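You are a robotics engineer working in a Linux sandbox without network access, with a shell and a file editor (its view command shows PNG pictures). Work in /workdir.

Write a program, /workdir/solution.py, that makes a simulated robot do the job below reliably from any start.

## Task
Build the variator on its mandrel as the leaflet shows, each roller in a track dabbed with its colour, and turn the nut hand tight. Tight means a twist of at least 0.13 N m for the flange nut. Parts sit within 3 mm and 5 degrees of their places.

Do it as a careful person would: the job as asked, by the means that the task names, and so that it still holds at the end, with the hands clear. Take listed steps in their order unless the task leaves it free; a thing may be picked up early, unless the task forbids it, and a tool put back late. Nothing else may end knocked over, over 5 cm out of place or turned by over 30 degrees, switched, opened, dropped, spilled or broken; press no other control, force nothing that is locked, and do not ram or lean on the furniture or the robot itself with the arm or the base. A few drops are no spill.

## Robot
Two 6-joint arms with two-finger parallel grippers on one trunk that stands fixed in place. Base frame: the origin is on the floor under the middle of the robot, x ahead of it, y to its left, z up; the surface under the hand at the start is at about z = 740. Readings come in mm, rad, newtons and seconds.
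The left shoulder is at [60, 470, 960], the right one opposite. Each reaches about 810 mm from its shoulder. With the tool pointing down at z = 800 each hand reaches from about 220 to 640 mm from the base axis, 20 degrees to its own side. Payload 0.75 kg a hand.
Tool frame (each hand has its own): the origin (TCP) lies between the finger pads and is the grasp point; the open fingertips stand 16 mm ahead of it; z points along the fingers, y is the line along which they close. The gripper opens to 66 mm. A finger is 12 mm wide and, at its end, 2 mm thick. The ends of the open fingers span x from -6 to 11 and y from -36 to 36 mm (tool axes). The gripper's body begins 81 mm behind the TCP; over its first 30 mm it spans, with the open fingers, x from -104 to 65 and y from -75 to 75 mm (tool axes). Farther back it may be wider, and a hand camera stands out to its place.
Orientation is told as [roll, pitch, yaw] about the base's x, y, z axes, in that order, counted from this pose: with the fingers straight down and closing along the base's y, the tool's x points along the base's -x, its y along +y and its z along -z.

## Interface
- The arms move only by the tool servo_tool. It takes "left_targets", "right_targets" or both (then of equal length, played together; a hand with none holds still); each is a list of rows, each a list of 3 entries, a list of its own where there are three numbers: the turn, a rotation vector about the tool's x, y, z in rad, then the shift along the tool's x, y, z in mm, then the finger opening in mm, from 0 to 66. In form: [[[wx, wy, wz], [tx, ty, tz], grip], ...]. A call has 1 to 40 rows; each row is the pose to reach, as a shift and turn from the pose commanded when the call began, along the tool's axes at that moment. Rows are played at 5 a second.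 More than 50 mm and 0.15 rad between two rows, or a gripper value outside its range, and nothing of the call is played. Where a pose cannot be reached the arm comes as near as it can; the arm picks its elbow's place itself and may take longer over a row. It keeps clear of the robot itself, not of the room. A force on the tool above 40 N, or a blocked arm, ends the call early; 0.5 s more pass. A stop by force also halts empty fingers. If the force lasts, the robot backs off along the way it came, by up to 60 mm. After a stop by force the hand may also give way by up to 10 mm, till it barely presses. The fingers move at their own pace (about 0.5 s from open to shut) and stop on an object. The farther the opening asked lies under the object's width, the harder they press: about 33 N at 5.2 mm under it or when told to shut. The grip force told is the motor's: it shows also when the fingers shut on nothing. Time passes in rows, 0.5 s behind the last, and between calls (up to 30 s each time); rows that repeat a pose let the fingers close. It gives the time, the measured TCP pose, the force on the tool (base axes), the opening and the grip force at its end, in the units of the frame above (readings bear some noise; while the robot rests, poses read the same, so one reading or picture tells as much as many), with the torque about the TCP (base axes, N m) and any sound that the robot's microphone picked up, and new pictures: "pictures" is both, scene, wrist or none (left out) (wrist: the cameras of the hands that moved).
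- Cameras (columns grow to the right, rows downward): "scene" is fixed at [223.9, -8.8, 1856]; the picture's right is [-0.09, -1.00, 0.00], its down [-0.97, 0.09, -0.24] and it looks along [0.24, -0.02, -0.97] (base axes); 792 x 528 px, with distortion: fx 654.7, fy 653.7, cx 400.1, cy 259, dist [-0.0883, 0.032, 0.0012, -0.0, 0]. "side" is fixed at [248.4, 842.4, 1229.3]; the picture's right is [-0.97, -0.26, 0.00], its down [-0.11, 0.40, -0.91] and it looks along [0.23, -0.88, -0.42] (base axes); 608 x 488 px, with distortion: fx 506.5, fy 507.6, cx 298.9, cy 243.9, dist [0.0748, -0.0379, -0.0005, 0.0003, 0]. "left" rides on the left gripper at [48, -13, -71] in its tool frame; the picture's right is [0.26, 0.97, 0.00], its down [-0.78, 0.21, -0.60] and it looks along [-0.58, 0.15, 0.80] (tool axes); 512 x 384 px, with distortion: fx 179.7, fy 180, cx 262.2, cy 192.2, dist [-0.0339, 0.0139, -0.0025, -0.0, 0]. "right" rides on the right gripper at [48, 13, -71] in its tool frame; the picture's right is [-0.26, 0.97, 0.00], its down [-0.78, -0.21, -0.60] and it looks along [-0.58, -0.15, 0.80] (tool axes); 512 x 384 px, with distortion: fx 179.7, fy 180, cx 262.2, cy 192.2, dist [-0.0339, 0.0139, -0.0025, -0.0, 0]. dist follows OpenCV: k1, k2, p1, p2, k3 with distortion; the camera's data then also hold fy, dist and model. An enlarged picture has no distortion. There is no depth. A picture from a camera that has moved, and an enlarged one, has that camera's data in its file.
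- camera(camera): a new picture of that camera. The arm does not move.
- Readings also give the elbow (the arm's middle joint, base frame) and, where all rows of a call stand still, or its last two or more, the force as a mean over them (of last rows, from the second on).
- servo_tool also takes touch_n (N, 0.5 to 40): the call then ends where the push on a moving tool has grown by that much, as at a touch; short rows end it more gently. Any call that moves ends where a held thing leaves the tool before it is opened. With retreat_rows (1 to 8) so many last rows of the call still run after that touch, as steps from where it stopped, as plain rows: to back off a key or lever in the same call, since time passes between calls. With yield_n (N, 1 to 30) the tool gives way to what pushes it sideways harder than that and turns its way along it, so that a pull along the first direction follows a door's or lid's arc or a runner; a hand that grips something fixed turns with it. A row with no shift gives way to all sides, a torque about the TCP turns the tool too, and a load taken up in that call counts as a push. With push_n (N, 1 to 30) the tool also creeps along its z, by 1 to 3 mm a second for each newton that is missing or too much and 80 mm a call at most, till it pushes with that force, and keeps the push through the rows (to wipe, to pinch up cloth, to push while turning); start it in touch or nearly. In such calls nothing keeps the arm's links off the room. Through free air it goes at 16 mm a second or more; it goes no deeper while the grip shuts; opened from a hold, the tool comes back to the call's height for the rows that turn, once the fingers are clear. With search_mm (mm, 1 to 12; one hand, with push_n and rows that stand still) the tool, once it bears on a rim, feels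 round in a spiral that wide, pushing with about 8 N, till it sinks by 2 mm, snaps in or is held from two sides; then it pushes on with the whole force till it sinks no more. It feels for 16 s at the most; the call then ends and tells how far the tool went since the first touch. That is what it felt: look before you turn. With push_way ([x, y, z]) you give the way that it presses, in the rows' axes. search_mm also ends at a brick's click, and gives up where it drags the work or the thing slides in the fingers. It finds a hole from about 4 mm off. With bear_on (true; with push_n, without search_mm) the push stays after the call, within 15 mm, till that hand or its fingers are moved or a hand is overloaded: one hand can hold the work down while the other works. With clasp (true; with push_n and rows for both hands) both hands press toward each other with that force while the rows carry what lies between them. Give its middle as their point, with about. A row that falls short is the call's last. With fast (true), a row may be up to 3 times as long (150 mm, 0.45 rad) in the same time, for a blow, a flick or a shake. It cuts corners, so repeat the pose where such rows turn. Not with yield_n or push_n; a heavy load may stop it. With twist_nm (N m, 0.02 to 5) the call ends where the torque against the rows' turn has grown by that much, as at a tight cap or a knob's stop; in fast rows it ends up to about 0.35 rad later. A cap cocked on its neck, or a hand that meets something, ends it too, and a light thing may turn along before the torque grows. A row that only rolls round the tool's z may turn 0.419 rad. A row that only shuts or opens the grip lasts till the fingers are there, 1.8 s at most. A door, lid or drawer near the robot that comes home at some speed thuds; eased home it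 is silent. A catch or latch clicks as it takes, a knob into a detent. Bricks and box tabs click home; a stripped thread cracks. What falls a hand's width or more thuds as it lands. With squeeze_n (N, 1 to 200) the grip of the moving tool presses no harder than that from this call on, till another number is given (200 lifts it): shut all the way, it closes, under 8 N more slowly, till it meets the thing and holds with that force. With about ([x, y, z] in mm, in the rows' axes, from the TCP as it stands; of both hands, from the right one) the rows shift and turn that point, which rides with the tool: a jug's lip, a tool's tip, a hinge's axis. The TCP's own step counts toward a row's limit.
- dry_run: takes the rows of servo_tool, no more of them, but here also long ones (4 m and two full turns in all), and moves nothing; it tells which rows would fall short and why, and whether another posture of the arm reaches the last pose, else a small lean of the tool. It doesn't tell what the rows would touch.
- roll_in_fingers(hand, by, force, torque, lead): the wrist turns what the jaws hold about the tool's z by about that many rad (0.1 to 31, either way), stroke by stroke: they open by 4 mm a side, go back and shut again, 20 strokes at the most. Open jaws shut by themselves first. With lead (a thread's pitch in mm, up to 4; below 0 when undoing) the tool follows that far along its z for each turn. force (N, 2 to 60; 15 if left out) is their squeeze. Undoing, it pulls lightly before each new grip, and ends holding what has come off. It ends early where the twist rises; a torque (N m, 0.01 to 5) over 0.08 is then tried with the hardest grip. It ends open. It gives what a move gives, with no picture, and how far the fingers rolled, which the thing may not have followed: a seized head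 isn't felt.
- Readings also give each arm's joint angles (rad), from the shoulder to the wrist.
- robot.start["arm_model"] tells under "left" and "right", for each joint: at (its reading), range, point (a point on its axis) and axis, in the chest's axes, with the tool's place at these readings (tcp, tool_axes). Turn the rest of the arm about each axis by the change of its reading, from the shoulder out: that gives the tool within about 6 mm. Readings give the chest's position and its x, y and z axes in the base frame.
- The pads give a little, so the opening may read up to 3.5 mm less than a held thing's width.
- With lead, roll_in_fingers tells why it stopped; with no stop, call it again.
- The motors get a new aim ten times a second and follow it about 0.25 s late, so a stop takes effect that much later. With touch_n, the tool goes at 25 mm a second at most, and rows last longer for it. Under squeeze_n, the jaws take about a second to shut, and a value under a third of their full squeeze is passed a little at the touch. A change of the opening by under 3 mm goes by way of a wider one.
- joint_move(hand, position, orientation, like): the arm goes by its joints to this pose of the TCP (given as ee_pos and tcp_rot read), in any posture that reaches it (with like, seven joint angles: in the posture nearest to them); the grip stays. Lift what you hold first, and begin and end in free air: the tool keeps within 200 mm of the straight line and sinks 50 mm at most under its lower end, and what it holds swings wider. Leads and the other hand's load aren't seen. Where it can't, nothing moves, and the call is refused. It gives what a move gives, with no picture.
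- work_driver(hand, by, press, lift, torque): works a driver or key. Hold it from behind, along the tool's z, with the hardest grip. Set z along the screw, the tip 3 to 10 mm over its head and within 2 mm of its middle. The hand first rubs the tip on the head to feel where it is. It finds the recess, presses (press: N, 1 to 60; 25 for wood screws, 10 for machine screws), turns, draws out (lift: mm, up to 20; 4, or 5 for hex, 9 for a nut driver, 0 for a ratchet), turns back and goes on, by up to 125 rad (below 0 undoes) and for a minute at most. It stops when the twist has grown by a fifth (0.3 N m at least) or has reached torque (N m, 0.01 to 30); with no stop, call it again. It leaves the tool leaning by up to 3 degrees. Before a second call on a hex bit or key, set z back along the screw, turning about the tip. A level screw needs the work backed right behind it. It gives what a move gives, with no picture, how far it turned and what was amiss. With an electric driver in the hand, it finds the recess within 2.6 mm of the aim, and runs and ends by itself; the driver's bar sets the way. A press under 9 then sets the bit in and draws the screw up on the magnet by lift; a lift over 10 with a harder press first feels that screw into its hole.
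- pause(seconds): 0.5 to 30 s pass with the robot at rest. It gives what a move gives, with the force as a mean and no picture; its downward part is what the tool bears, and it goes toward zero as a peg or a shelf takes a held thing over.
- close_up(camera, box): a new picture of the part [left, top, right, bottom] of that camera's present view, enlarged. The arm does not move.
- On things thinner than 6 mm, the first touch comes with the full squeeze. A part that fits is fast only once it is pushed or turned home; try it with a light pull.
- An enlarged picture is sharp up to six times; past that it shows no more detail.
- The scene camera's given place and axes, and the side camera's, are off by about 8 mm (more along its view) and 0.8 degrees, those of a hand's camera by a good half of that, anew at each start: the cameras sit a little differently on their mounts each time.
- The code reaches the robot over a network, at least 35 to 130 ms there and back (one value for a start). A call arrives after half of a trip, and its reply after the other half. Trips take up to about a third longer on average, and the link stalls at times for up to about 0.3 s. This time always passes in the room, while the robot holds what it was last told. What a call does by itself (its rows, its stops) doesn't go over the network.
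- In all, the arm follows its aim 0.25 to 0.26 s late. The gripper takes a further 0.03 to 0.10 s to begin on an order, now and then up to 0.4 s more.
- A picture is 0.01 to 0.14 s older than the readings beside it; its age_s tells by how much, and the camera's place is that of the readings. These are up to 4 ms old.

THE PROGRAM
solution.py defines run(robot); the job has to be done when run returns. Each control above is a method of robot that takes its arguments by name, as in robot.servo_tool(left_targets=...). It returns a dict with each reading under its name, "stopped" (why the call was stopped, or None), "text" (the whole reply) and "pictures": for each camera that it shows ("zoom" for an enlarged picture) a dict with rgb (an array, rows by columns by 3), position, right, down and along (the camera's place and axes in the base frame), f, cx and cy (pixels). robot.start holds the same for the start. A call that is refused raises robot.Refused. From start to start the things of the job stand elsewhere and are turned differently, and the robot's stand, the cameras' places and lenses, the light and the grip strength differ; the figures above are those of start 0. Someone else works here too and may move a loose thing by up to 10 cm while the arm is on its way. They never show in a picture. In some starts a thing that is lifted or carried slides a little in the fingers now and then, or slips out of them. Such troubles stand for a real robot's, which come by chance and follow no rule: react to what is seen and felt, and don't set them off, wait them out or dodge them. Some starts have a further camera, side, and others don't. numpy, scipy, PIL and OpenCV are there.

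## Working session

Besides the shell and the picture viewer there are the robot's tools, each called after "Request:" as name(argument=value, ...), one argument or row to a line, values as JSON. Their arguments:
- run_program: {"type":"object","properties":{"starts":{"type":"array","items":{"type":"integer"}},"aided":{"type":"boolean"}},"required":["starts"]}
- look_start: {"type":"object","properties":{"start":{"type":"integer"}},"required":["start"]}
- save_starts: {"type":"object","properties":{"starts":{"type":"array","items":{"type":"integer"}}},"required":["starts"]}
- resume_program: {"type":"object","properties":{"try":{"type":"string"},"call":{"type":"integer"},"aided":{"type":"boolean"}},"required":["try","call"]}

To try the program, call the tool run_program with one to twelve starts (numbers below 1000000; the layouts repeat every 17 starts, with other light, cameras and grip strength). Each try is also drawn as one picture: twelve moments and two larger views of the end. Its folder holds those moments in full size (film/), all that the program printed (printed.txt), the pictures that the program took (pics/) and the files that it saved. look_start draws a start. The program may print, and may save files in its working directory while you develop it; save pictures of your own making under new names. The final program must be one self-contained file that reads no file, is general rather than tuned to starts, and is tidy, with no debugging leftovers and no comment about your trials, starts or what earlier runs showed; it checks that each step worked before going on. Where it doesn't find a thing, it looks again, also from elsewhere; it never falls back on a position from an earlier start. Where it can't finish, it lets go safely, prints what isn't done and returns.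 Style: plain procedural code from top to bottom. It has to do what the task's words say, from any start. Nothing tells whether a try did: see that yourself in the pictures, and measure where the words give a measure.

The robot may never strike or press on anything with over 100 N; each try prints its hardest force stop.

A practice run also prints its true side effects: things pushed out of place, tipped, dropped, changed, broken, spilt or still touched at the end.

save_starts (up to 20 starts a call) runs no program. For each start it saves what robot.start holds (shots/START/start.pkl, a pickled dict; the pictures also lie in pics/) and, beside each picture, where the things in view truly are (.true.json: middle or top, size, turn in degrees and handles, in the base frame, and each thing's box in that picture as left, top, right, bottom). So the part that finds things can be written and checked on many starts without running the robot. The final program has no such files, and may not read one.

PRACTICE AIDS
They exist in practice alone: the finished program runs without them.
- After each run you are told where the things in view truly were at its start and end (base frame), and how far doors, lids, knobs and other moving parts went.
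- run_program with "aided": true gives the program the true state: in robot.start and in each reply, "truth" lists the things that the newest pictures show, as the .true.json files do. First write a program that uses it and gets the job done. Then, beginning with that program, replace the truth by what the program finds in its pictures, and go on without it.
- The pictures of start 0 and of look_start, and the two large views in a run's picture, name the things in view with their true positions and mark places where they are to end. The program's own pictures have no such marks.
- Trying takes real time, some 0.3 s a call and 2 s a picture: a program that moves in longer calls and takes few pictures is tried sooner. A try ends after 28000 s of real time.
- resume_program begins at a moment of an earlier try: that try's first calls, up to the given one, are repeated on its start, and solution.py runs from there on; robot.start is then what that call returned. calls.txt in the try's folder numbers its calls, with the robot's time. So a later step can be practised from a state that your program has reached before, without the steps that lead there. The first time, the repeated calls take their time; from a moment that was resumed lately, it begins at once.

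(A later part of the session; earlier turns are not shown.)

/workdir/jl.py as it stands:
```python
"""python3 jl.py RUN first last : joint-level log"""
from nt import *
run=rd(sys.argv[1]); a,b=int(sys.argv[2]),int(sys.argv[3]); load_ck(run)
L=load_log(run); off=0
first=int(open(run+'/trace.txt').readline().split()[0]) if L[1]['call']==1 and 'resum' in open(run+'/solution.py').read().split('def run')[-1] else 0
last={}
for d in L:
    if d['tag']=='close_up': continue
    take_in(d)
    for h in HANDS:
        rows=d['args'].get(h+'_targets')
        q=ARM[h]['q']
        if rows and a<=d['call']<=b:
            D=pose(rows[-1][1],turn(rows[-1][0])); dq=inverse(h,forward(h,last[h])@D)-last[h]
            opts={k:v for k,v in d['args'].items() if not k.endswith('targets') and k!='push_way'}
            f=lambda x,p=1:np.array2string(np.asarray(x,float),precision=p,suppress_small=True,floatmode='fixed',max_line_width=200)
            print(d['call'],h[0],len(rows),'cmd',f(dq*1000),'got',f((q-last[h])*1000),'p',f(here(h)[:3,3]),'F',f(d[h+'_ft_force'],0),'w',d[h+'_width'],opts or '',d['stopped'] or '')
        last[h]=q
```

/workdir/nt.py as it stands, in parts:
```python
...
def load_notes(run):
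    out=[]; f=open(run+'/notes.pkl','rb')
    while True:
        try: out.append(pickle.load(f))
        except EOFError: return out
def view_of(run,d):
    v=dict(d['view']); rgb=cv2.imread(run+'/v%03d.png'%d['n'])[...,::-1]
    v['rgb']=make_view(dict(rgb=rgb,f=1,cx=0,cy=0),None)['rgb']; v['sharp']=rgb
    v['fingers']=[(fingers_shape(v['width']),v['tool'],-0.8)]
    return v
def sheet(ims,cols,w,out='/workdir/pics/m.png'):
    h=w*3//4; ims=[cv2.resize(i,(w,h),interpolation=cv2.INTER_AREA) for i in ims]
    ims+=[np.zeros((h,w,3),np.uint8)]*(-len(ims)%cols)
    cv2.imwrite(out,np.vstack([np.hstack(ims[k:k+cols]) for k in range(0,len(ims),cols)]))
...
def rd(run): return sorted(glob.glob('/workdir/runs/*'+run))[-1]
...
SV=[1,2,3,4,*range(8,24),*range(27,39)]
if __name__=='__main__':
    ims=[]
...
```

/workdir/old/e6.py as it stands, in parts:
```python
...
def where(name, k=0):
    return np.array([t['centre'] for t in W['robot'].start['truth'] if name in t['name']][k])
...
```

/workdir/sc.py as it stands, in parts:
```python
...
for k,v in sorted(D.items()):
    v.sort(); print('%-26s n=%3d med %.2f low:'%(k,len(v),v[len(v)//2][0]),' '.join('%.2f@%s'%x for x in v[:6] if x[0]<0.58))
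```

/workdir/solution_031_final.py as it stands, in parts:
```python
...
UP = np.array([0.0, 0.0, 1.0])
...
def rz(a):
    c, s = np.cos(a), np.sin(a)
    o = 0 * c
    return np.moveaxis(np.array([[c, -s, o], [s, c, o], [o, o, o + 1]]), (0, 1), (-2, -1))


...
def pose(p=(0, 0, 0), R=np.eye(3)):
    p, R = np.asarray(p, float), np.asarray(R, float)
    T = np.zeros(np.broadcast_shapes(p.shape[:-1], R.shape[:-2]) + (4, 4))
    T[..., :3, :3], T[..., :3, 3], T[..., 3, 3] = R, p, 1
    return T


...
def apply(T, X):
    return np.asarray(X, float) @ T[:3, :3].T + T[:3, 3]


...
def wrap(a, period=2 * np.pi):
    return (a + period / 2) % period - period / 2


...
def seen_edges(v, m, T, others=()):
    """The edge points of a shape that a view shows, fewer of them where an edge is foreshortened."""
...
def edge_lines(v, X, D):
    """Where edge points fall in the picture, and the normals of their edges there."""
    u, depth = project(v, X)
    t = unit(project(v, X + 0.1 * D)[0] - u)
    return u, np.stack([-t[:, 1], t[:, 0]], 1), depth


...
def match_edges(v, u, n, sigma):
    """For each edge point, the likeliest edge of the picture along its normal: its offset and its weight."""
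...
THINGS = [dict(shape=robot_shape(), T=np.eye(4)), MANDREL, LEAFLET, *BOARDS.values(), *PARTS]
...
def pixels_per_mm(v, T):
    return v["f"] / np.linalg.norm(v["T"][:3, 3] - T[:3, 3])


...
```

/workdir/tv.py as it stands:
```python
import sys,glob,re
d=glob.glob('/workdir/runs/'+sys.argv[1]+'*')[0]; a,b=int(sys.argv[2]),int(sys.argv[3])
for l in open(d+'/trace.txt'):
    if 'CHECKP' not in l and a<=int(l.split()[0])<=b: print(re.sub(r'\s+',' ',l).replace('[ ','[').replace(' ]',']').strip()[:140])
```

View /workdir/pics/m.png

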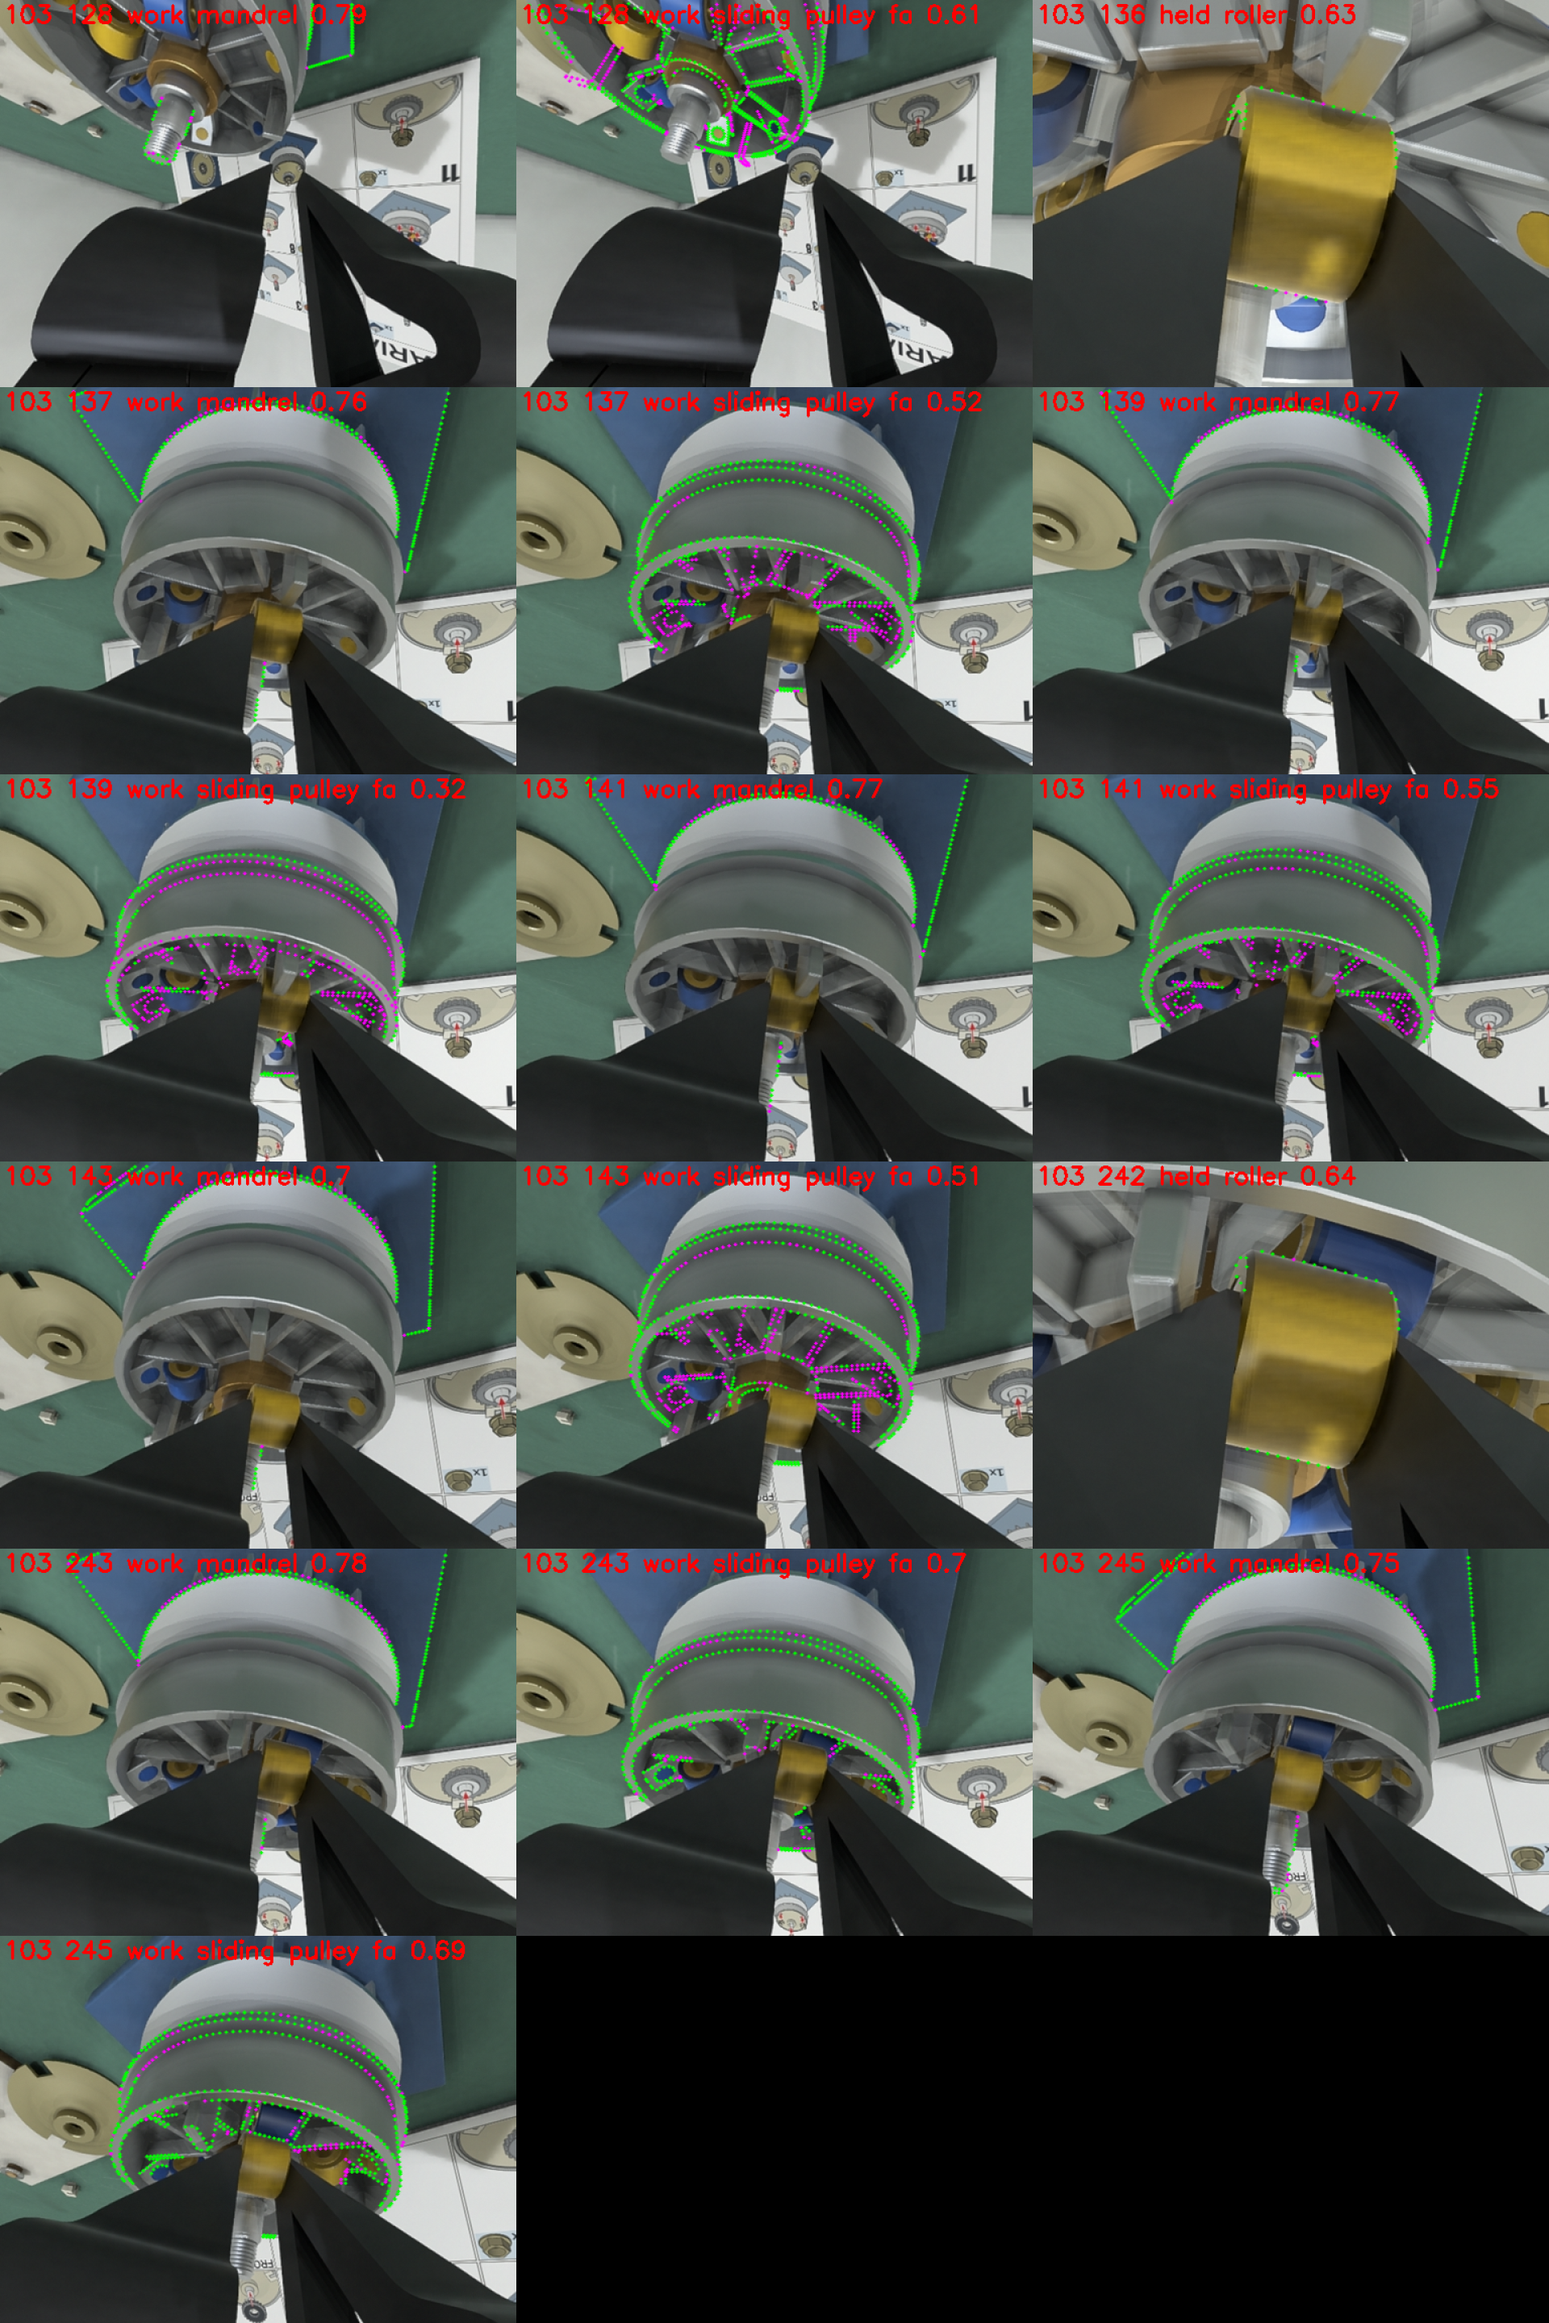

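```bash
cd /workdir && python3 tv.py 031_start103 331 352; python3 tv.py 031_start103 424 440;  python3 jl.py 031_start103 343 350; python3 jl.py 031_start103 430 438; grep -h -A14 "spin" runs/031_*/trace.txt | grep -c closed
```

```text
331 576 crept to [2.32 0.4 0.53] force [0.1 -1.2 5.9]
331 576 left 0.53 lift 4
334 580 work mandrel v113 0.68
334 580 off [-0. 0.17 0.29 0.02 0.01 0.01]
334 580 work sliding pulley face v113 0.7
334 580 off [0.78 0.28 0.04 0.07 -0.06 3.26]
335 580 seated roller v114 0.73
335 580 off [0.77 1.25 2.92 -1.81 3.09 -3.47]
338 587 work mandrel v115 0.69
338 587 off [-0.69 0.56 -0.46 -0. -0.01 -0.28]
338 587 work sliding pulley face v115 0.58
338 587 off [-0.11 -0.15 -0.12 -0.07 -0. 0.08]
339 587 seated roller v116 0.72
339 587 off [2.24 0.39 -1.4 -1.89 -0.38 -4.55]
339 587 MOVE roller None 31.52 0 None
339 587 spin left 70.7 of 75.41
341 592 work mandrel v117 0.67
341 592 off [0.25 0.02 -0.12 -0. -0. 0.24]
341 592 work sliding pulley face v117 0.52
341 592 off [0.07 0.08 0.06 -0. 0.14 -0.41]
344 596 settled [1.07 -0.48 1.53] [-4.6 1.5 2.7]
347 600 settled [-0.43 -0.27 0.2] [2. -1.1 2.2]
348 601 closed 3.3 for 3.3
352 610 work mandrel v118 0.72
352 610 off [-0.11 0.03 0.22 -0.02 -0.01 -0.26]
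352 610 work sliding pulley face v118 0.56
352 610 off [-0.7 -0.16 -0.02 0.05 0.07 0.01]
352 610 MOVE roller right 25.83 2 26
424 716 settled [-1.51 0.6 -6.67] [-5. 3.8 17.8]
424 716 SETBACK the hand met something on its way down
426 720 MOVE roller None 30.04 0 None
426 720 spin left 66.63 of 66.63
428 722 work mandrel v129 0.71
428 722 off [-0.07 0.26 0.07 -0.01 0.02 0.13]
428 722 work sliding pulley face v129 0.39
428 722 off [-0.08 0. 0.06 0.01 -0.04 7.67]
431 726 settled [-0.83 -1.43 -2.13] [-0.5 -0.6 5.3]
434 730 settled [-0.7 -0.03 -1.14] [1.8 -0.3 2.7]
435 731 closed 3.4 for 3.3
439 738 work mandrel v130 0.74
439 738 off [0.37 -0.51 0.19 0.01 0. -0.12]
439 738 work sliding pulley face v130 0.36
439 738 off [0.2 -0.65 -0.02 -0.15 -0.07 6.86]
439 738 MOVE roller right 24.04 2 26
343 l 2 cmd [ 0.0  6.7  0.2 -0.1 -0.1  0.1] got [-0.0  3.3  6.2 -8.8 -9.8 11.8] p [604.3 136.9 860.2] F [ 3. -1.  2.] w 15.6 {'touch_n': 25} 
344 l 2 cmd [-0.0 10.1  0.1 -0.0 -0.0  0.1] got [ 0.1 12.1  2.4 -0.1  3.3  0.0] p [602.0 137.6 851.7] F [-5.  2.  3.] w 15.6 {'touch_n': 25} 
345 l 5 cmd [ -3.9 -17.2   2.0   4.8   5.1  -0.3] got [ -5.4 -15.2  -4.8  14.1  10.5 -10.3] p [600.7 134.9 861.1] F [-3.  0.  2.] w 15.6  
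346 l 2 cmd [  2.8   3.8   0.1   0.1 -11.1  -0.0] got [  2.4   0.3   3.6  -5.4 -16.0   6.7] p [603.7 136.4 860.6] F [ 3. -2.  3.] w 15.6 {'touch_n': 25} 
347 l 2 cmd [-0.0 10.6  0.1 -0.1 -1.7  0.1] got [ 0.6 12.3  0.0  0.1 -2.6  2.5] p [603.3 137.3 853.0] F [ 2. -1.  2.] w 15.6 {'touch_n': 25} 
348 l 3 cmd [ 0.0 -0.0  0.0 -0.0 -0.0  0.0] got [  0.2  -1.0   2.2 -10.2  -1.6   2.6] p [603.3 136.5 853.9] F [ 2. -2.  3.] w 3.3  
349 l 24 cmd [ -317.0   163.6  -333.2  1456.0   -71.0 -2350.5] got [ -310.4   161.5  -317.5  1457.5   -74.9 -2344.1] p [647.0  93.7 853.6] F [-12.  12.   3.] w 3.3  
350 l 3 cmd [ 0.0 -0.0  0.0  0.0  0.0  0.0] got [ -0.3   9.6 -12.7  -1.1  13.0  -2.0] p [647.2  94.5 851.0] F [-14.  12.   2.] w 15.3  
430 l 2 cmd [  6.1   3.8  16.3   0.2 -16.8  -0.1] got [  9.0   3.3  21.2  -4.2 -20.3   6.1] p [683.9 195.0 857.3] F [ 3. -1.  4.] w 15.2 {'touch_n': 25} 
431 l 2 cmd [-0.0  7.5  0.1 -0.0 -5.0  0.0] got [ -0.6   2.0   5.0   0.3 -12.7  -1.3] p [684.5 194.9 855.4] F [-0. -1.  5.] w 15.1 {'touch_n': 25} 
432 l 4 cmd [-3.8 -7.4 -6.3  7.2 24.4 -5.9] got [ -7.1  -2.3 -14.1  16.6  33.8 -17.9] p [681.1 192.0 858.5] F [-0. -1.  3.] w 15.2  
433 l 2 cmd [  2.6   1.7   1.3   0.1 -15.4  -0.1] got [  3.4   5.6  -0.3  -3.3 -11.2   4.4] p [683.2 193.6 856.2] F [-4.  0.  3.] w 15.2 {'touch_n': 25} 
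434 l 2 cmd [-0.0  6.8  0.2 -0.0 -5.8  0.0] got [  0.7   4.1   0.5  -4.1 -10.3   4.4] p [684.4 193.4 854.4] F [ 2. -0.  3.] w 15.2 {'touch_n': 25} 
435 l 3 cmd [ 0.0  0.0  0.0 -0.0 -0.0  0.0] got [-0.4 -0.5  2.4  0.9  0.9  4.7] p [683.7 193.5 853.7] F [-5.  1.  6.] w 3.4  
436 l 18 cmd [ -265.2    55.0  -119.6   856.4   501.6 -1752.0] got [ -259.9    59.0  -115.3   858.6   504.5 -1749.8] p [624.1 190.8 853.6] F [-14.  10.   2.] w 3.4  
437 l 3 cmd [ 0.0  0.0  0.0  0.0 -0.0 -0.0] got [ 0.4  3.8 -7.4 -4.9  4.9 -0.7] p [624.0 190.5 853.1] F [-13.  11.   1.] w 15.5  
438 l 5 cmd [  8.2 -59.2 -60.4 -24.3  73.6  62.9] got [  0.7 -35.8 -44.3 -19.0  66.1  50.5] p [623.7 191.1 886.5] F [ 0. -1. -5.] w 15.5  
52
```

```bash
cd /workdir && cat dev/c_fit.py
```

```text
# ---------------------------------------------------------------- fitting shapes to pictures

WAYS = rz(np.arange(8) * np.pi / 8)[:, :2, 0].T


def make_view(picture, T):
    soft = cv2.GaussianBlur(picture["rgb"].astype(np.float32), (0, 0), 0.9)
    grain = np.median(np.linalg.norm(soft[::4, 2::4] - soft[::4, :-2:4], axis=2)) * 0.45 + 0.15
    return dict(rgb=(soft * 64).astype(np.uint16), grain=grain, T=T, f=picture["f"], fingers=[],
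                c=np.array([picture["cx"], picture["cy"]]), size=np.array(soft.shape[1::-1]))


def project(v, X):
    Y = apply(inv(v["T"]), X)
    return v["c"] + v["f"] * Y[..., :2] / np.maximum(Y[..., 2:], 1.0), Y[..., 2]


def ray(v, u):
    u = np.asarray(u, float)
    return unit(np.concatenate([(u - v["c"]) / v["f"], np.ones(u.shape[:-1] + (1,))], -1)) @ v["T"][:3, :3].T


def on_level(v, u, z):
    d = ray(v, u)
    return v["T"][:3, 3] + d * (z - v["T"][2, 3]) / np.minimum(d[..., 2:], -1e-3)


def in_sight(v, X, others):
    """Which points lie in the picture and are hidden neither by the fingers nor by the other shapes."""
    u, depth = project(v, X)
    ok = (depth > 10) & (u > 3).all(1) & (u < v["size"] - 4).all(1)
    eye = v["T"][:3, 3]
    for m, T, shrink in v["fingers"] + [(m, T, 0.15) for m, T in others]:
        to_shape = inv(T)
        d, e = X[ok] - eye, apply(T, m["middle"]) - eye
        along = np.clip(d @ e / (d * d).sum(1), 0, 1)
        k = np.flatnonzero(ok)[np.linalg.norm(d * along[:, None] - e, axis=1) < m["radius"] - shrink]
        if len(k):
            ok[k] = ~hidden(m, apply(to_shape, X[k]), apply(to_shape, eye), shrink)
    return ok


def seen_edges(v, m, T, others=()):
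    """The edge points of a shape that a view shows, fewer of them where an edge is foreshortened."""
    eye = apply(inv(T), v["T"][:3, 3])
    X, D = edge_points(m, eye)
    length = np.sqrt(np.maximum(1 - (unit(X - eye) * D).sum(1) ** 2, 0))
    ok = np.diff(np.floor(np.cumsum(np.minimum(1.15 * length, 1))), prepend=0) > 0
    ok[ok] = in_sight(v, apply(T, X[ok]), [(m, T)] + list(others))
    if "explained" in v:
        ok[ok] = v["explained"][tuple(project(v, apply(T, X[ok]))[0].round().astype(int).T[::-1])] == 0
    return X[ok], D[ok]


def without_edges_of(v, solids):
    """The view, with the edges of known things ruled out as evidence for another."""
    explained = np.zeros(v["size"][::-1], np.uint8)
    for n, (m, T) in enumerate(solids):
        X, D = seen_edges(v, m, T, solids[:n] + solids[n + 1:])
        ends = project(v, apply(T, np.stack([X - 0.6 * m["step"] * D, X + 0.6 * m["step"] * D], 1)))[0]
        if len(X):
            cv2.polylines(explained, list(ends.round().astype(np.int32)), False, 1, int(1 + v["f"] / np.linalg.norm(apply(T, X[0]) - v["T"][:3, 3])))
    return dict(v, explained=explained)


def edge_lines(v, X, D):
    """Where edge points fall in the picture, and the normals of their edges there."""
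    u, depth = project(v, X)
    t = unit(project(v, X + 0.1 * D)[0] - u)
    return u, np.stack([-t[:, 1], t[:, 0]], 1), depth


def sample(v, u):
    u = u.astype(np.float32)
    return cv2.remap(v["rgb"], u[..., 0], u[..., 1], cv2.INTER_LINEAR, borderMode=cv2.BORDER_REPLICATE) / np.float32(64)


def match_edges(v, u, n, sigma):
    """For each edge point, the likeliest edge of the picture along its normal: its offset and its weight."""
    reach = int(2.5 * sigma + 3)
    s = np.arange(-reach, reach + 1.0)
    at, side = u[:, None] + s[:, None] * n[:, None], n[:, None, ::-1] * [1, -1]
    left, right = sample(v, at + side), sample(v, at - side)
    across = left + right + sample(v, at)
    g = np.sqrt(((across[:, 2:] - across[:, :-2]) ** 2).sum(2)) / 6
    astray = np.sqrt(((left - right)[:, 1:-1] ** 2).sum(2)) / 2
    s = s[1:-1]
    a, b, c = g[:, :-2], g[:, 1:-1], g[:, 2:]
    peak = (b >= a) & (b > c) & (astray[:, 1:-1] < 0.6 * b)
    offset = s[1:-1] + np.clip(0.5 * (a - c) / np.minimum(a - 2 * b + c, -1e-6), -0.5, 0.5)
    weight = peak * b * b / (b * b + (5 * v["grain"]) ** 2) * np.exp(-0.5 * (offset / sigma) ** 2)
    k = np.arange(len(u)), weight.argmax(1)
    return offset[k], weight[k]


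def edge_jacobian(v, X, u, n, depth, pivot):
    """How the edges move along their normals when the shape shifts or turns about the pivot."""
    w = (u - v["c"]) / v["f"]
    g = np.column_stack([n, -(n * w).sum(1)]) * (v["f"] / depth)[:, None] @ v["T"][:3, :3].T
    return np.hstack([g, np.cross(X - pivot, g)])


def nudge(T, d, pivot):
    R = turn(d[3:])
    return pose(pivot + d[:3] + R @ (T[:3, 3] - pivot), R @ T[:3, :3])


def spread(xy, z, tilt, yaw):
    """The weights of a belief about a pose, from its spreads in mm and degrees."""
    return np.diag(1 / np.r_[xy, xy, z, np.radians([tilt, tilt, yaw])] ** 2)


def fit(views, m, T, belief, others=(), sigmas=(4, 2.5, 1.6, 1.1, 1.0), expected=None):
    """Moves a shape till its edges lie on those of the pictures.

    Gives the pose, the share of its edges that were found (less if these all run one way), how many were in sight,
    and the weights of the result."""
    expected = T if expected is None else expected
    score, count, H = 0.0, 0, np.zeros((6, 6))
    for k, sigma in enumerate(sigmas):
        if k % 2 == 0:
            seen = [seen_edges(v, m, T, others) for v in views]
        count = sum(len(X) for X, _ in seen)
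        if count < 8:
            return T, 0.0, count, H
        for _ in range(2):
            pivot = apply(T, m["middle"])
            H, b, score = np.zeros((6, 6)), np.zeros(6), 0.0
            for v, (X, D) in zip(views, seen):
                if len(X):
                    X = apply(T, X)
                    u, n, depth = edge_lines(v, X, D @ T[:3, :3].T)
                    offset, weight = match_edges(v, u, n, sigma)
                    J = edge_jacobian(v, X, u, n, depth, pivot)
                    ways = (n @ WAYS) ** 2
                    score += (weight.sum() + len(X) * ((weight @ ways + 2 * weight.mean()) / (ways.sum(0) + 2)).min()) / count / 2
                    weight = weight * min(1, 60 / len(X)) / (0.25 * sigma ** 2 + (0.06 * v["f"] / depth) ** 2)
                    H += J.T * weight @ J
                    b += J.T * weight @ offset
            back = np.r_[apply(expected, m["middle"]) - pivot, cv2.Rodrigues(expected[:3, :3] @ T[:3, :3].T)[0][:, 0]]
            T = nudge(T, np.linalg.solve(H + belief, b + belief @ back), pivot)
    return T, score, count, H


def edge_maps(v, shrink):
    """How strongly the picture, made smaller, shows an edge near each pixel, for each of eight directions."""
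    if ("maps", shrink) not in v:
        small = cv2.resize(v["rgb"], None, fx=1 / shrink, fy=1 / shrink, interpolation=cv2.INTER_AREA) / np.float32(64)
        gx, gy = cv2.Sobel(small, -1, 1, 0, scale=0.125), cv2.Sobel(small, -1, 0, 1, scale=0.125)
        xx, yy, xy = (gx * gx).sum(2), (gy * gy).sum(2), (gx * gy).sum(2)
        power = xx + yy + 1e-6
        floor = (5 * v["grain"] * np.sqrt(shrink)) ** 2
        strength = power / (power + floor + 0.35 * cv2.dilate(power, np.ones((5, 5))))
        maps = []
        for a in np.arange(8) * np.pi / 4:
            agree = np.maximum(((xx - yy) * np.float32(np.cos(a)) + 2 * xy * np.float32(np.sin(a))) / power, 0)
            near = cv2.GaussianBlur(strength * agree ** 2, (0, 0), 0.7)
            maps.append(near - 0.6 * cv2.blur(near, (9, 9)))
        v["maps", shrink] = np.array(maps)
    return v["maps", shrink]


def search(v, m, guesses, reach, others=(), shrink=2, most=120):
    """Slides each guessed pose up to reach mm across the picture; gives (score, pose), best first."""
    found = []
    maps = edge_maps(v, shrink)
    for T in guesses:
        X, D = seen_edges(v, m, T, others)
        if len(X) < 8:
            continue
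        k = np.linspace(0, len(X) - 1, min(most, len(X))).astype(int)
        u, n, depth = edge_lines(v, apply(T, X[k]), D[k] @ T[:3, :3].T)
        r = int(min(reach * v["f"] / np.median(depth) / shrink, 90)) + 1
        if ("padded", shrink, r) not in v:
            v["padded", shrink, r] = np.pad(maps, ((0, 0), (r + 1, r + 1), (r + 1, r + 1)))
        padded = v["padded", shrink, r]
        total = np.zeros((2 * r + 1, 2 * r + 1), np.float32)
        way = np.round(np.arctan2(n[:, 1], n[:, 0]) * 8 / np.pi).astype(int) % 8
        for w, (x, y) in zip(way, np.round((u + 0.5) / shrink - 0.5).astype(int) + 1):
            total += padded[w, y:y + 2 * r + 1, x:x + 2 * r + 1]
        y, x = np.unravel_index(total.argmax(), total.shape)
        middle = apply(T, m["middle"])
        to = project(v, middle)[0] + np.array([x - r, y - r]) * shrink
        found.append((total[y, x] / len(k), shifted(T, slide(v, middle, to))))
    return sorted(found, key=lambda f: -f[0])


def slide(v, X, u):
    """The shift that brings a point to a pixel: level where the view is steep enough, else across the view."""
    d, eye = ray(v, u), v["T"][:3, 3]
    return (on_level(v, u, X[2]) if d[2] < -0.35 else eye + d * np.linalg.norm(X - eye)) - X
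```

```bash
cd /workdir && cat > ys.py <<'E'
from nt import *
def yaw_scan(v,m,T,solids,angles,sig=0.8):
    """share of the edges that turn with the part and are found, by yaw"""
    out=[]
    for a in angles:
        G=T@pose(R=rz(a)); X,D=seen_edges(v,m,G,solids)
        tang=np.cross(UP,X); k=(np.linalg.norm(np.cross(tang,D),axis=1)>0.3*np.linalg.norm(tang,axis=1))&(np.abs(np.hypot(X[:,0],X[:,1])-55.4)>0.01)&(np.hypot(X[:,0],X[:,1])>17)
        if k.sum()<5: out.append((0,0)); continue
        u,n,depth=edge_lines(v,apply(G,X[k]),D[k]@G[:3,:3].T)
        w=match_edges(v,u,n,sig*pixels_per_mm(v,G))[1]
        out.append((w.sum()/(len(w)+10),len(w)))
    return np.array(out)
if __name__=='__main__':
  for r in sys.argv[1].split(','):
    run=rd(r); tag=sys.argv[2]
    for d in load_notes(run):
        if not d['tag'].startswith('work '+tag): continue
        v=view_of(run,d); i,T=d['items'][0]; m=THINGS[i]['shape']
        solids=[(t['shape'],U) for j,(t,U) in enumerate(zip(THINGS,d['things'])) if U is not None and j!=i]
        A=np.arange(-60,60,2.); t=time.process_time(); s=yaw_scan(v,m,T,solids,np.radians(A),0.6); t=time.process_time()-t
        k=s[:,0].argmax(); far=np.abs(wrap(A-A[k],120))>7; k2=np.where(far,s[:,0],0).argmax()
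        print(r[-3:],d['call'],d['n'],'sc %.2f'%d['score'],'at0 %.2f'%s[30,0],'best %d %.2f n%d'%(A[k],s[k,0],s[k,1]),'2nd %d %.2f'%(A[k2],s[k2,0]),'med %.2f'%np.median(s[:,0]),'t%.1f'%t)
E
python3 ys.py 031_start103 sliding | head -50
```

```text
103 244 95 sc 0.65 at0 0.60 best -60 0.74 n464 2nd 0 0.60 med 0.10 t0.6
103 278 102 sc 0.63 at0 0.57 best -60 0.70 n310 2nd 0 0.57 med 0.16 t0.4
103 289 103 sc 0.62 at0 0.56 best -60 0.70 n429 2nd 0 0.56 med 0.12 t0.4
103 320 112 sc 0.71 at0 0.67 best -60 0.75 n468 2nd 0 0.67 med 0.15 t0.4
103 334 113 sc 0.70 at0 0.66 best -60 0.73 n505 2nd 0 0.66 med 0.14 t0.4
103 338 115 sc 0.58 at0 0.49 best -60 0.66 n418 2nd 0 0.49 med 0.12 t0.5
103 341 117 sc 0.52 at0 0.41 best -60 0.56 n348 2nd 0 0.41 med 0.13 t0.4
103 352 118 sc 0.56 at0 0.43 best -60 0.56 n325 2nd 0 0.43 med 0.13 t0.3
103 383 125 sc 0.61 at0 0.46 best -60 0.66 n246 2nd 0 0.46 med 0.16 t0.4
103 403 126 sc 0.60 at0 0.49 best -60 0.65 n375 2nd 0 0.49 med 0.13 t0.4
103 406 128 sc 0.61 at0 0.49 best -60 0.62 n326 2nd 0 0.49 med 0.10 t0.4
103 428 129 sc 0.39 at0 0.13 best -46 0.35 n311 2nd 14 0.29 med 0.10 t0.4
103 439 130 sc 0.36 at0 0.12 best -40 0.56 n324 2nd 20 0.41 med 0.10 t0.4
103 470 137 sc 0.52 at0 0.23 best -24 0.61 n228 2nd 36 0.45 med 0.18 t0.4
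103 489 139 sc 0.32 at0 0.23 best -24 0.42 n136 2nd 36 0.31 med 0.17 t0.3
103 508 141 sc 0.55 at0 0.22 best -20 0.55 n146 2nd 40 0.36 med 0.18 t0.3
103 511 143 sc 0.51 at0 0.19 best -18 0.57 n258 2nd 42 0.45 med 0.16 t0.4
103 533 145 sc 0.55 at0 0.20 best -30 0.60 n184 2nd 30 0.44 med 0.17 t0.3
103 546 147 sc 0.61 at0 0.23 best -36 0.42 n103 2nd 26 0.31 med 0.20 t0.3
103 549 149 sc 0.52 at0 0.19 best -26 0.54 n282 2nd 34 0.43 med 0.16 t0.4
103 562 151 sc 0.55 at0 0.19 best -34 0.52 n175 2nd 26 0.38 med 0.18 t0.3
103 578 153 sc 0.56 at0 0.18 best -40 0.48 n185 2nd 20 0.37 med 0.18 t0.3
103 597 155 sc 0.59 at0 0.19 best -42 0.57 n142 2nd 18 0.41 med 0.18 t0.3
103 600 157 sc 0.52 at0 0.18 best -36 0.58 n273 2nd 24 0.45 med 0.15 t0.4
103 610 159 sc 0.53 at0 0.19 best -26 0.56 n182 2nd 34 0.39 med 0.15 t0.3
103 613 161 sc 0.52 at0 0.19 best -22 0.55 n226 2nd 38 0.44 med 0.18 t0.4
103 629 163 sc 0.57 at0 0.19 best -32 0.60 n170 2nd 28 0.43 med 0.18 t0.3
103 645 165 sc 0.55 at0 0.17 best -36 0.53 n200 2nd 24 0.41 med 0.18 t0.3
103 648 167 sc 0.50 at0 0.16 best -30 0.57 n252 2nd 30 0.42 med 0.16 t0.4
103 655 169 sc 0.54 at0 0.19 best -36 0.56 n179 2nd 24 0.39 med 0.17 t0.3
103 677 171 sc 0.53 at0 0.15 best -42 0.54 n202 2nd 18 0.40 med 0.17 t0.3
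103 699 173 sc 0.55 at0 0.18 best -46 0.58 n192 2nd 14 0.41 med 0.17 t0.3
103 702 175 sc 0.53 at0 0.28 best -56 0.64 n266 2nd 4 0.53 med 0.16 t0.3
103 705 177 sc 0.62 at0 0.50 best -60 0.66 n283 2nd 0 0.50 med 0.16 t0.4
103 728 178 sc 0.59 at0 0.46 best -60 0.60 n389 2nd 0 0.46 med 0.12 t0.4
103 762 187 sc 0.66 at0 0.61 best -60 0.69 n441 2nd 0 0.61 med 0.12 t0.4
103 773 188 sc 0.65 at0 0.58 best -60 0.66 n481 2nd 0 0.58 med 0.13 t0.4
103 776 190 sc 0.61 at0 0.45 best -60 0.62 n251 2nd 0 0.45 med 0.10 t0.3
103 798 191 sc 0.39 at0 0.12 best -38 0.44 n254 2nd 22 0.27 med 0.11 t0.4
103 821 192 sc 0.38 at0 0.07 best -30 0.40 n240 2nd 30 0.25 med 0.09 t0.3
103 863 200 sc 0.53 at0 0.16 best -28 0.41 n212 2nd 34 0.25 med 0.14 t0.3
103 866 202 sc 0.53 at0 0.20 best -24 0.52 n214 2nd 36 0.35 med 0.15 t0.3
103 876 204 sc 0.55 at0 0.19 best -22 0.45 n168 2nd 38 0.29 med 0.14 t0.3
103 879 206 sc 0.51 at0 0.20 best -24 0.48 n218 2nd 36 0.32 med 0.14 t0.4
103 892 208 sc 0.56 at0 0.21 best -26 0.41 n143 2nd 36 0.27 med 0.16 t0.3
103 908 210 sc 0.54 at0 0.20 best -24 0.39 n183 2nd 38 0.27 med 0.14 t0.3
103 930 212 sc 0.52 at0 0.18 best -24 0.53 n183 2nd 36 0.33 med 0.15 t0.3
103 933 214 sc 0.54 at0 0.18 best -18 0.45 n195 2nd 42 0.29 med 0.16 t0.4
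103 955 216 sc 0.55 at0 0.19 best -26 0.48 n154 2nd 34 0.28 med 0.13 t0.3
103 958 218 sc 0.54 at0 0.23 best -20 0.54 n191 2nd 40 0.34 med 0.16 t0.3
```

```bash
cd /workdir && for s in 105 109 111 116; do echo "== $s"; awk '/MOVE nylon/{f=1} /MOVE starter/{f=0} f' runs/031_start$s/trace.txt | python3 -c "
import sys,re
out=[];last=''
for l in sys.stdin:
    w=l.split(); t=' '.join(w[2:])
    if t.startswith('work sliding'): last='P%s:%s'%(w[-2],w[-1])
    elif t.startswith('work ramp'): last='R:%s'%w[-1]
    elif t.startswith('work man'): last=''
    elif t.startswith('seated'): last='SEAT%s:%s'%(w[-2],w[-1])
    elif t.startswith('held'): last='H%s:%s'%(w[-2],w[-1])
    elif t.startswith('off') and last:
        x=re.findall(r'-?\d+\.?\d*',t); out.append(last+'(%s)'%(round(float(x[5])) if last[0]!='S' else ','.join(x[:3])))
    elif t.startswith('slid'):
        x=[float(a) for a in re.findall(r'-?\d+\.?\d*',t)]; out.append(last+('(%.1f,%.1f,%.0f)'%(x[0],x[2],x[4]) if max(abs(x[0]),abs(x[2]),abs(x[4])/3)>0.8 else ''))
    elif t.startswith('left'): out.append('LEFT %s/%s@%s\n'%(w[3],w[5],w[0]))
    elif t.startswith(('MOVE','PUT','spin','SETB')): out.append(t.replace('nylon slider ','')[:22]+';')
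print(' '.join(out))
"; done
```

```text
== 105
MOVE left 12.77 1 30; Hv130:0.74 PUT left True 10.04 0 ; Hv131:0.71(-0.4,0.9,-0) Pv132:0.85(0) R:0.82(0) LEFT -1.87/0@483
 Pv133:0.79(0) R:0.73(0) SEATv134:0.76(0.65,-0.44,0.08) MOVE left 12.74 1 30; Hv136:0.71 PUT left True 10.85 2 ; Hv137:0.7 Pv138:0.69(0) R:0.7(0) LEFT -1.74/2@509
 Pv139:0.67(0) R:0.57(7) SEATv140:0.66(0.13,0.04,-0.83) MOVE right 19.86 1 30; Hv142:0.86(0.8,-0.6,0) PUT right True 17.03 2; Hv143:0.76(-0.8,1.0,-3) Pv144:0.46(7) R:0.77(-8) PUT right True 14.38 2; Hv145:0.78 Pv146:0.43(-3) R:0.8(0) LEFT 13.54/2@548
 Hv147:0.76 Pv148:0.67(1) R:0.78(1) LEFT 7.48/2@563
 Hv149:0.82 R:0.68(-1) LEFT 8.19/2@579
 Hv151:0.78 Pv152:0.71(-3) R:0.7(-5) LEFT 7.06/2@600
 Hv153:0.77 Pv154:0.72(-8) R:0.7(0) PUT right True 15.63 5; Hv155:0.78 Pv156:0.71(5) R:0.78(0) LEFT 6.38/5@615
 Hv157:0.82 R:0.7(0) LEFT 12.82/5@637
 Hv159:0.79 Pv160:0.77(6) R:0.77(0) PUT right True 14.63 3; Hv161:0.82 Pv162:0.8(-5) R:0.74(-1) LEFT 12.47/3@653
 Hv163:0.75 Pv164:0.79(-6) R:0.76(-7) PUT right True 15.63 5; Hv165:0.77 Pv166:0.74(-1) R:0.82(8) LEFT 8.43/5@680
 Hv167:0.79(0.4,-0.4,3) R:0.72(6) LEFT 8.91/5@703
 Hv169:0.75 Pv170:0.8(2) R:0.81(-12) LEFT 9.42/5@723
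 Hv171:0.75 Pv172:0.89(-6) R:0.73(-3) LEFT 7.46/5@744
 Hv173:0.8 Pv174:0.78(-6) R:0.69(-1) PUT right False 24.85 ; Hv175:0.77(-0.5,0.5,-3) MOVE left 11.53 1 30; MOVE left 17.61 1 30; Hv178:0.67(-0.8,0.6,2) PUT left True 13.83 3 ; Hv179:0.67(-0.6,1.1,-2) Pv180:0.44(-7) R:0.84(-6) LEFT -0.97/3@784
 Pv181:0.39(1) R:0.79(-1) SEATv182:0.3(0.17,0.76,-0.36) Pv183:0.52(4) R:0.8(4) SEATv184:0.22(-0.18,1.39,0.39) Pv185:0.48(-7) R:0.73(-1) SEATv186:0.63(1.2,-4.95,-0.33) SETBACK the is not in ; MOVE left 5.19 0 30.64; SETBACK the is not whe; Pv188:0.46(-3) R:0.78(-8) Pv190:0.55(-6) R:0.74(-5) SEATv191:0.76(-2.04,1.91,-0.3)
== 109
MOVE right 14.39 1 30; Hv142:0.71(-1.2,1.1,-0) PUT right True 11.3 1 ; Hv143:0.65 Pv144:0.71(0) R:0.74(0) LEFT -1.6/1@585
 Pv145:0.67(1) R:0.63(-2) SEATv146:0.66(-0.14,0.26,-0.05) MOVE right 17.11 1 30; PUT right True 14.34 2; Pv150:0.71(-9) R:0.77(2) SETBACK the does not g; MOVE None 27.95 0 None; spin right 64.2 of 64.; Pv152:0.71(9) R:0.74(0) Pv153:0.76(-3) R:0.73(0) MOVE right 21.65 2 30; Hv155:0.72 PUT right False 20.71 ; Hv156:0.66 MOVE left 10.47 1 30; Hv158:0.7 PUT left True 10.55 1 ; Hv159:0.71 Pv160:0.73(0) R:0.66(0) LEFT -1.76/1@679
 Pv161:0.71(-1) R:0.67(1) SEATv162:0.78(-0.27,-0.1,0.01) MOVE right 31.82 2 24.; SETBACK the hand met s; MOVE right 31.83 2 24.; Hv165:0.7(0.7,-0.8,3) PUT right False 27.89 ; Hv166:0.7 MOVE right 16.15 1 30; Hv168:0.86(-1.1,-0.5,0) PUT right True 15.06 4; Hv169:0.84 Pv170:0.65(-1) R:0.69(-4) LEFT 1.46/4@747
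 Pv171:0.6(1) R:0.64(-2) SEATv172:0.73(0.58,0.47,0.63)
== 111
MOVE left 12.8 1 30; Hv200:0.69 PUT left True 11.92 2 ; Hv201:0.68 Pv202:0.75(0) R:0.75(0) LEFT -1.13/2@747
 Pv203:0.73(1) R:0.64(2) SEATv204:0.71(0.54,0.25,-0.53) MOVE right 27.91 2 30; Hv206:0.69 PUT right False 27.18 ; Hv207:0.68 MOVE left 16.28 1 30; Hv209:0.79 PUT left True 14.08 2 ; Hv210:0.71(-0.7,0.9,-2) Pv211:0.74(7) R:0.73(-3) PUT left True 14.21 4 ; Hv212:0.77(0.5,-0.9,1) Pv213:0.71(0) R:0.85(0) LEFT 14.7/4@798
 Hv214:0.76 Pv215:0.77(-1) R:0.82(0) LEFT 8.38/4@823
 Hv216:0.69 Pv217:0.62(2) R:0.82(-5) LEFT 4.37/4@842
 Hv218:0.74 Pv219:0.58(2) R:0.81(-6) LEFT 5.75/4@854
 Hv220:0.74 Pv221:0.51(8) R:0.78(-1) PUT left True 14.64 5 ; Hv222:0.78 Pv223:0.57(5) R:0.76(0) LEFT 6.88/5@872
 Hv224:0.79 Pv225:0.59(-5) R:0.79(1) LEFT 6.25/5@893
 Hv226:0.72 Pv227:0.52(9) R:0.83(-1) PUT left False 30.57 0; Hv228:0.78 MOVE left 18.69 1 30; Hv230:0.66 PUT left True 16.42 3 ; Hv231:0.68 Pv232:0.62(4) R:0.76(0) LEFT 15.55/3@946
 Hv233:0.64 Pv234:0.69(4) R:0.75(0) PUT left True 16.38 3 ; Hv235:0.66 Pv236:0.67(7) R:0.75(0) PUT left True 16.53 3 ; Hv237:0.68 Pv238:0.68(9) R:0.78(0) PUT left True 17.15 3 ; Hv239:0.6 Pv240:0.6(3) R:0.75(0) LEFT 8.31/3@978
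 Hv241:0.67 Pv242:0.67(-6) R:0.78(0) LEFT 6.98/3@986
 Hv243:0.65 Pv244:0.67(8) R:0.77(0) LEFT 7.61/3@1000
 Hv245:0.66 Pv246:0.66(1) R:0.78(3) LEFT 7.18/3@1020
 Hv247:0.66 Pv248:0.63(-1) R:0.75(1) LEFT 8.36/3@1043
 Hv249:0.63 Pv250:0.67(9) R:0.75(0) PUT left True 20.16 2 ; Hv251:0.68 Pv252:0.62(7) R:0.72(0) LEFT 7.48/2@1069
 Hv253:0.64 Pv254:0.63(0) R:0.73(-1) PUT left False 25.36 0; Hv255:0.64 MOVE left 12.81 1 30; Hv257:0.66 PUT left True 11.46 2 ; Hv258:0.65 Pv259:0.7(6) R:0.65(0) LEFT 5.6/2@1102
 Hv260:0.68 Pv261:0.67(-1) R:0.62(7) LEFT 5.2/2@1127
 Hv262:0.67 Pv263:0.68(5) R:0.66(8) PUT left True 11.47 2 ; Hv264:0.67 Pv265:0.7(11) R:0.68(0) PUT left True 12.65 4 ; Hv266:0.67 Pv267:0.69(9) R:0.63(0) PUT left None inf None; MOVE right 0.33 0 34.1; PUT right None inf Non; SETBACK a part slipped; PUT right None inf Non; MOVE right 0.12 0 34.5; PUT right None inf Non; MOVE right 0.05 0 34.1; PUT right None inf Non; MOVE right 0.06 0 34.1; PUT right None inf Non; MOVE right 0.11 0 30.3; PUT right None inf Non; MOVE right 0.13 0 30.1; PUT right None inf Non; MOVE right 0.18 0 34.5; PUT right None inf Non; MOVE right 0.06 0 30.0; PUT right None inf Non; MOVE right 0.13 0 30.1; PUT right None inf Non; MOVE right 0.09 0 30.2; PUT right None inf Non; MOVE right 0.04 0 34.5; PUT right None inf Non; MOVE right 0.01 0 34.1; PUT right None inf Non; MOVE right 0.03 0 34.1; PUT right None inf Non; MOVE right 0.02 0 34.1; PUT right None inf Non; MOVE right 0.06 0 34.1;
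== 116
MOVE None 21.55 0 None; spin left -49.8 of -49; Pv144:0.65(0) R:0.75(0) Pv145:0.71(4) R:0.74(-1) MOVE right 15.53 1 30; Hv147:0.62(-0.5,1.1,1) PUT right True 13.05 2; Hv148:0.63 Pv149:0.69(0) R:0.78(0) LEFT 4.4/2@586
 Hv150:0.67 Pv151:0.66(-3) R:0.78(-1) LEFT 4.6/2@610
 Hv152:0.67 Pv153:0.67(-1) R:0.74(0) LEFT 4.92/2@625
 Hv154:0.66 Pv155:0.67(0) R:0.72(0) LEFT 4.65/2@637
 Hv156:0.59 Pv157:0.66(-1) R:0.77(1) LEFT -1.15/2@653
 Pv158:0.67(0) R:0.64(-1) SEATv159:0.66(-0.2,0.52,-0.07) MOVE right 24.71 2 30; Hv161:0.71 PUT right False 23.83 ; Hv162:0.73 MOVE left 12.53 1 30; Hv164:0.69(-0.5,0.9,1) PUT left True 11.92 3 ; Hv165:0.7 Pv166:0.74(-1) R:0.77(0) LEFT -1.1/3@696
 Pv167:0.72(-2) R:0.64(4) SEATv168:0.72(0.2,-0.44,-0.85) MOVE right 31.58 2 30; Hv170:0.65 PUT right False 28.48 ; Hv171:0.59(-0.3,0.9,1) MOVE left 15.69 1 30; MOVE left 30.31 2 30; Hv174:0.71(-0.5,1.0,1) PUT left False 28.3 0 ; Hv175:0.69 MOVE left 15.73 1 30; Hv177:0.72(-1.6,1.4,-2) PUT left True 13.69 2 ; Hv178:0.78 Pv179:0.66(0) R:0.72(9) LEFT 3.06/2@761
 Pv180:0.62(1) R:0.76(-8) SEATv181:0.6(-0.16,-0.,-0.44) Pv182:0.69(0) R:0.82(-5) SEATv183:0.48(0.38,0.92,0.17) Pv184:0.65(0) R:0.65(6) SEATv185:0.68(0.64,-0.56,-0.51)
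```

```bash
cd /workdir && cat > nt2.py <<'E'
"""nt2.py RUN:n,n RUN:n.. : one tile per view, with all its notes drawn"""
from nt import *
def tile(run,ds,crop=None):
    v=view_of(run,ds[0]); im=np.ascontiguousarray(v['sharp'][...,::-1])
    for d,c in zip(ds,[(0,255,0),(255,255,0),(0,128,255)]):
        for i,T in d['items']:
            rest=[(t['shape'],U) for j,(t,U) in enumerate(zip(THINGS,d['things'])) if U is not None and j!=i]
            X,D=seen_edges(v,THINGS[i]['shape'],T,rest)
            if len(X)==0: continue
            u,n,_=edge_lines(v,apply(T,X),D@T[:3,:3].T); o,w=match_edges(v,u,n,1.0)
            for p,ww in zip(u,w): cv2.circle(im,tuple((p*16).astype(int)),16,c if ww>0.4 else (255,0,255),-1,cv2.LINE_AA,4)
    cv2.putText(im,'%s %d'%(run.split('start')[-1],ds[0]['n']),(3,22),0,0.8,(0,0,255),2)
    return im
if __name__=='__main__':
    ims=[]
    for a in sys.argv[3:]:
        r,ns=a.split(':'); run=rd(r); N=[d for d in load_notes(run) if d['tag']!='work mandrel']
        for n in eval(ns+','): ims.append(tile(run,[d for d in N if d['n']==n]))
    sheet(ims,int(sys.argv[1]),int(sys.argv[2]))
E
python3 nt2.py 3 640 031_start105:144,146,154,164,170 031_start109:150 031_start111:211,221,234,238,259,265
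```

```text
(no output)
```

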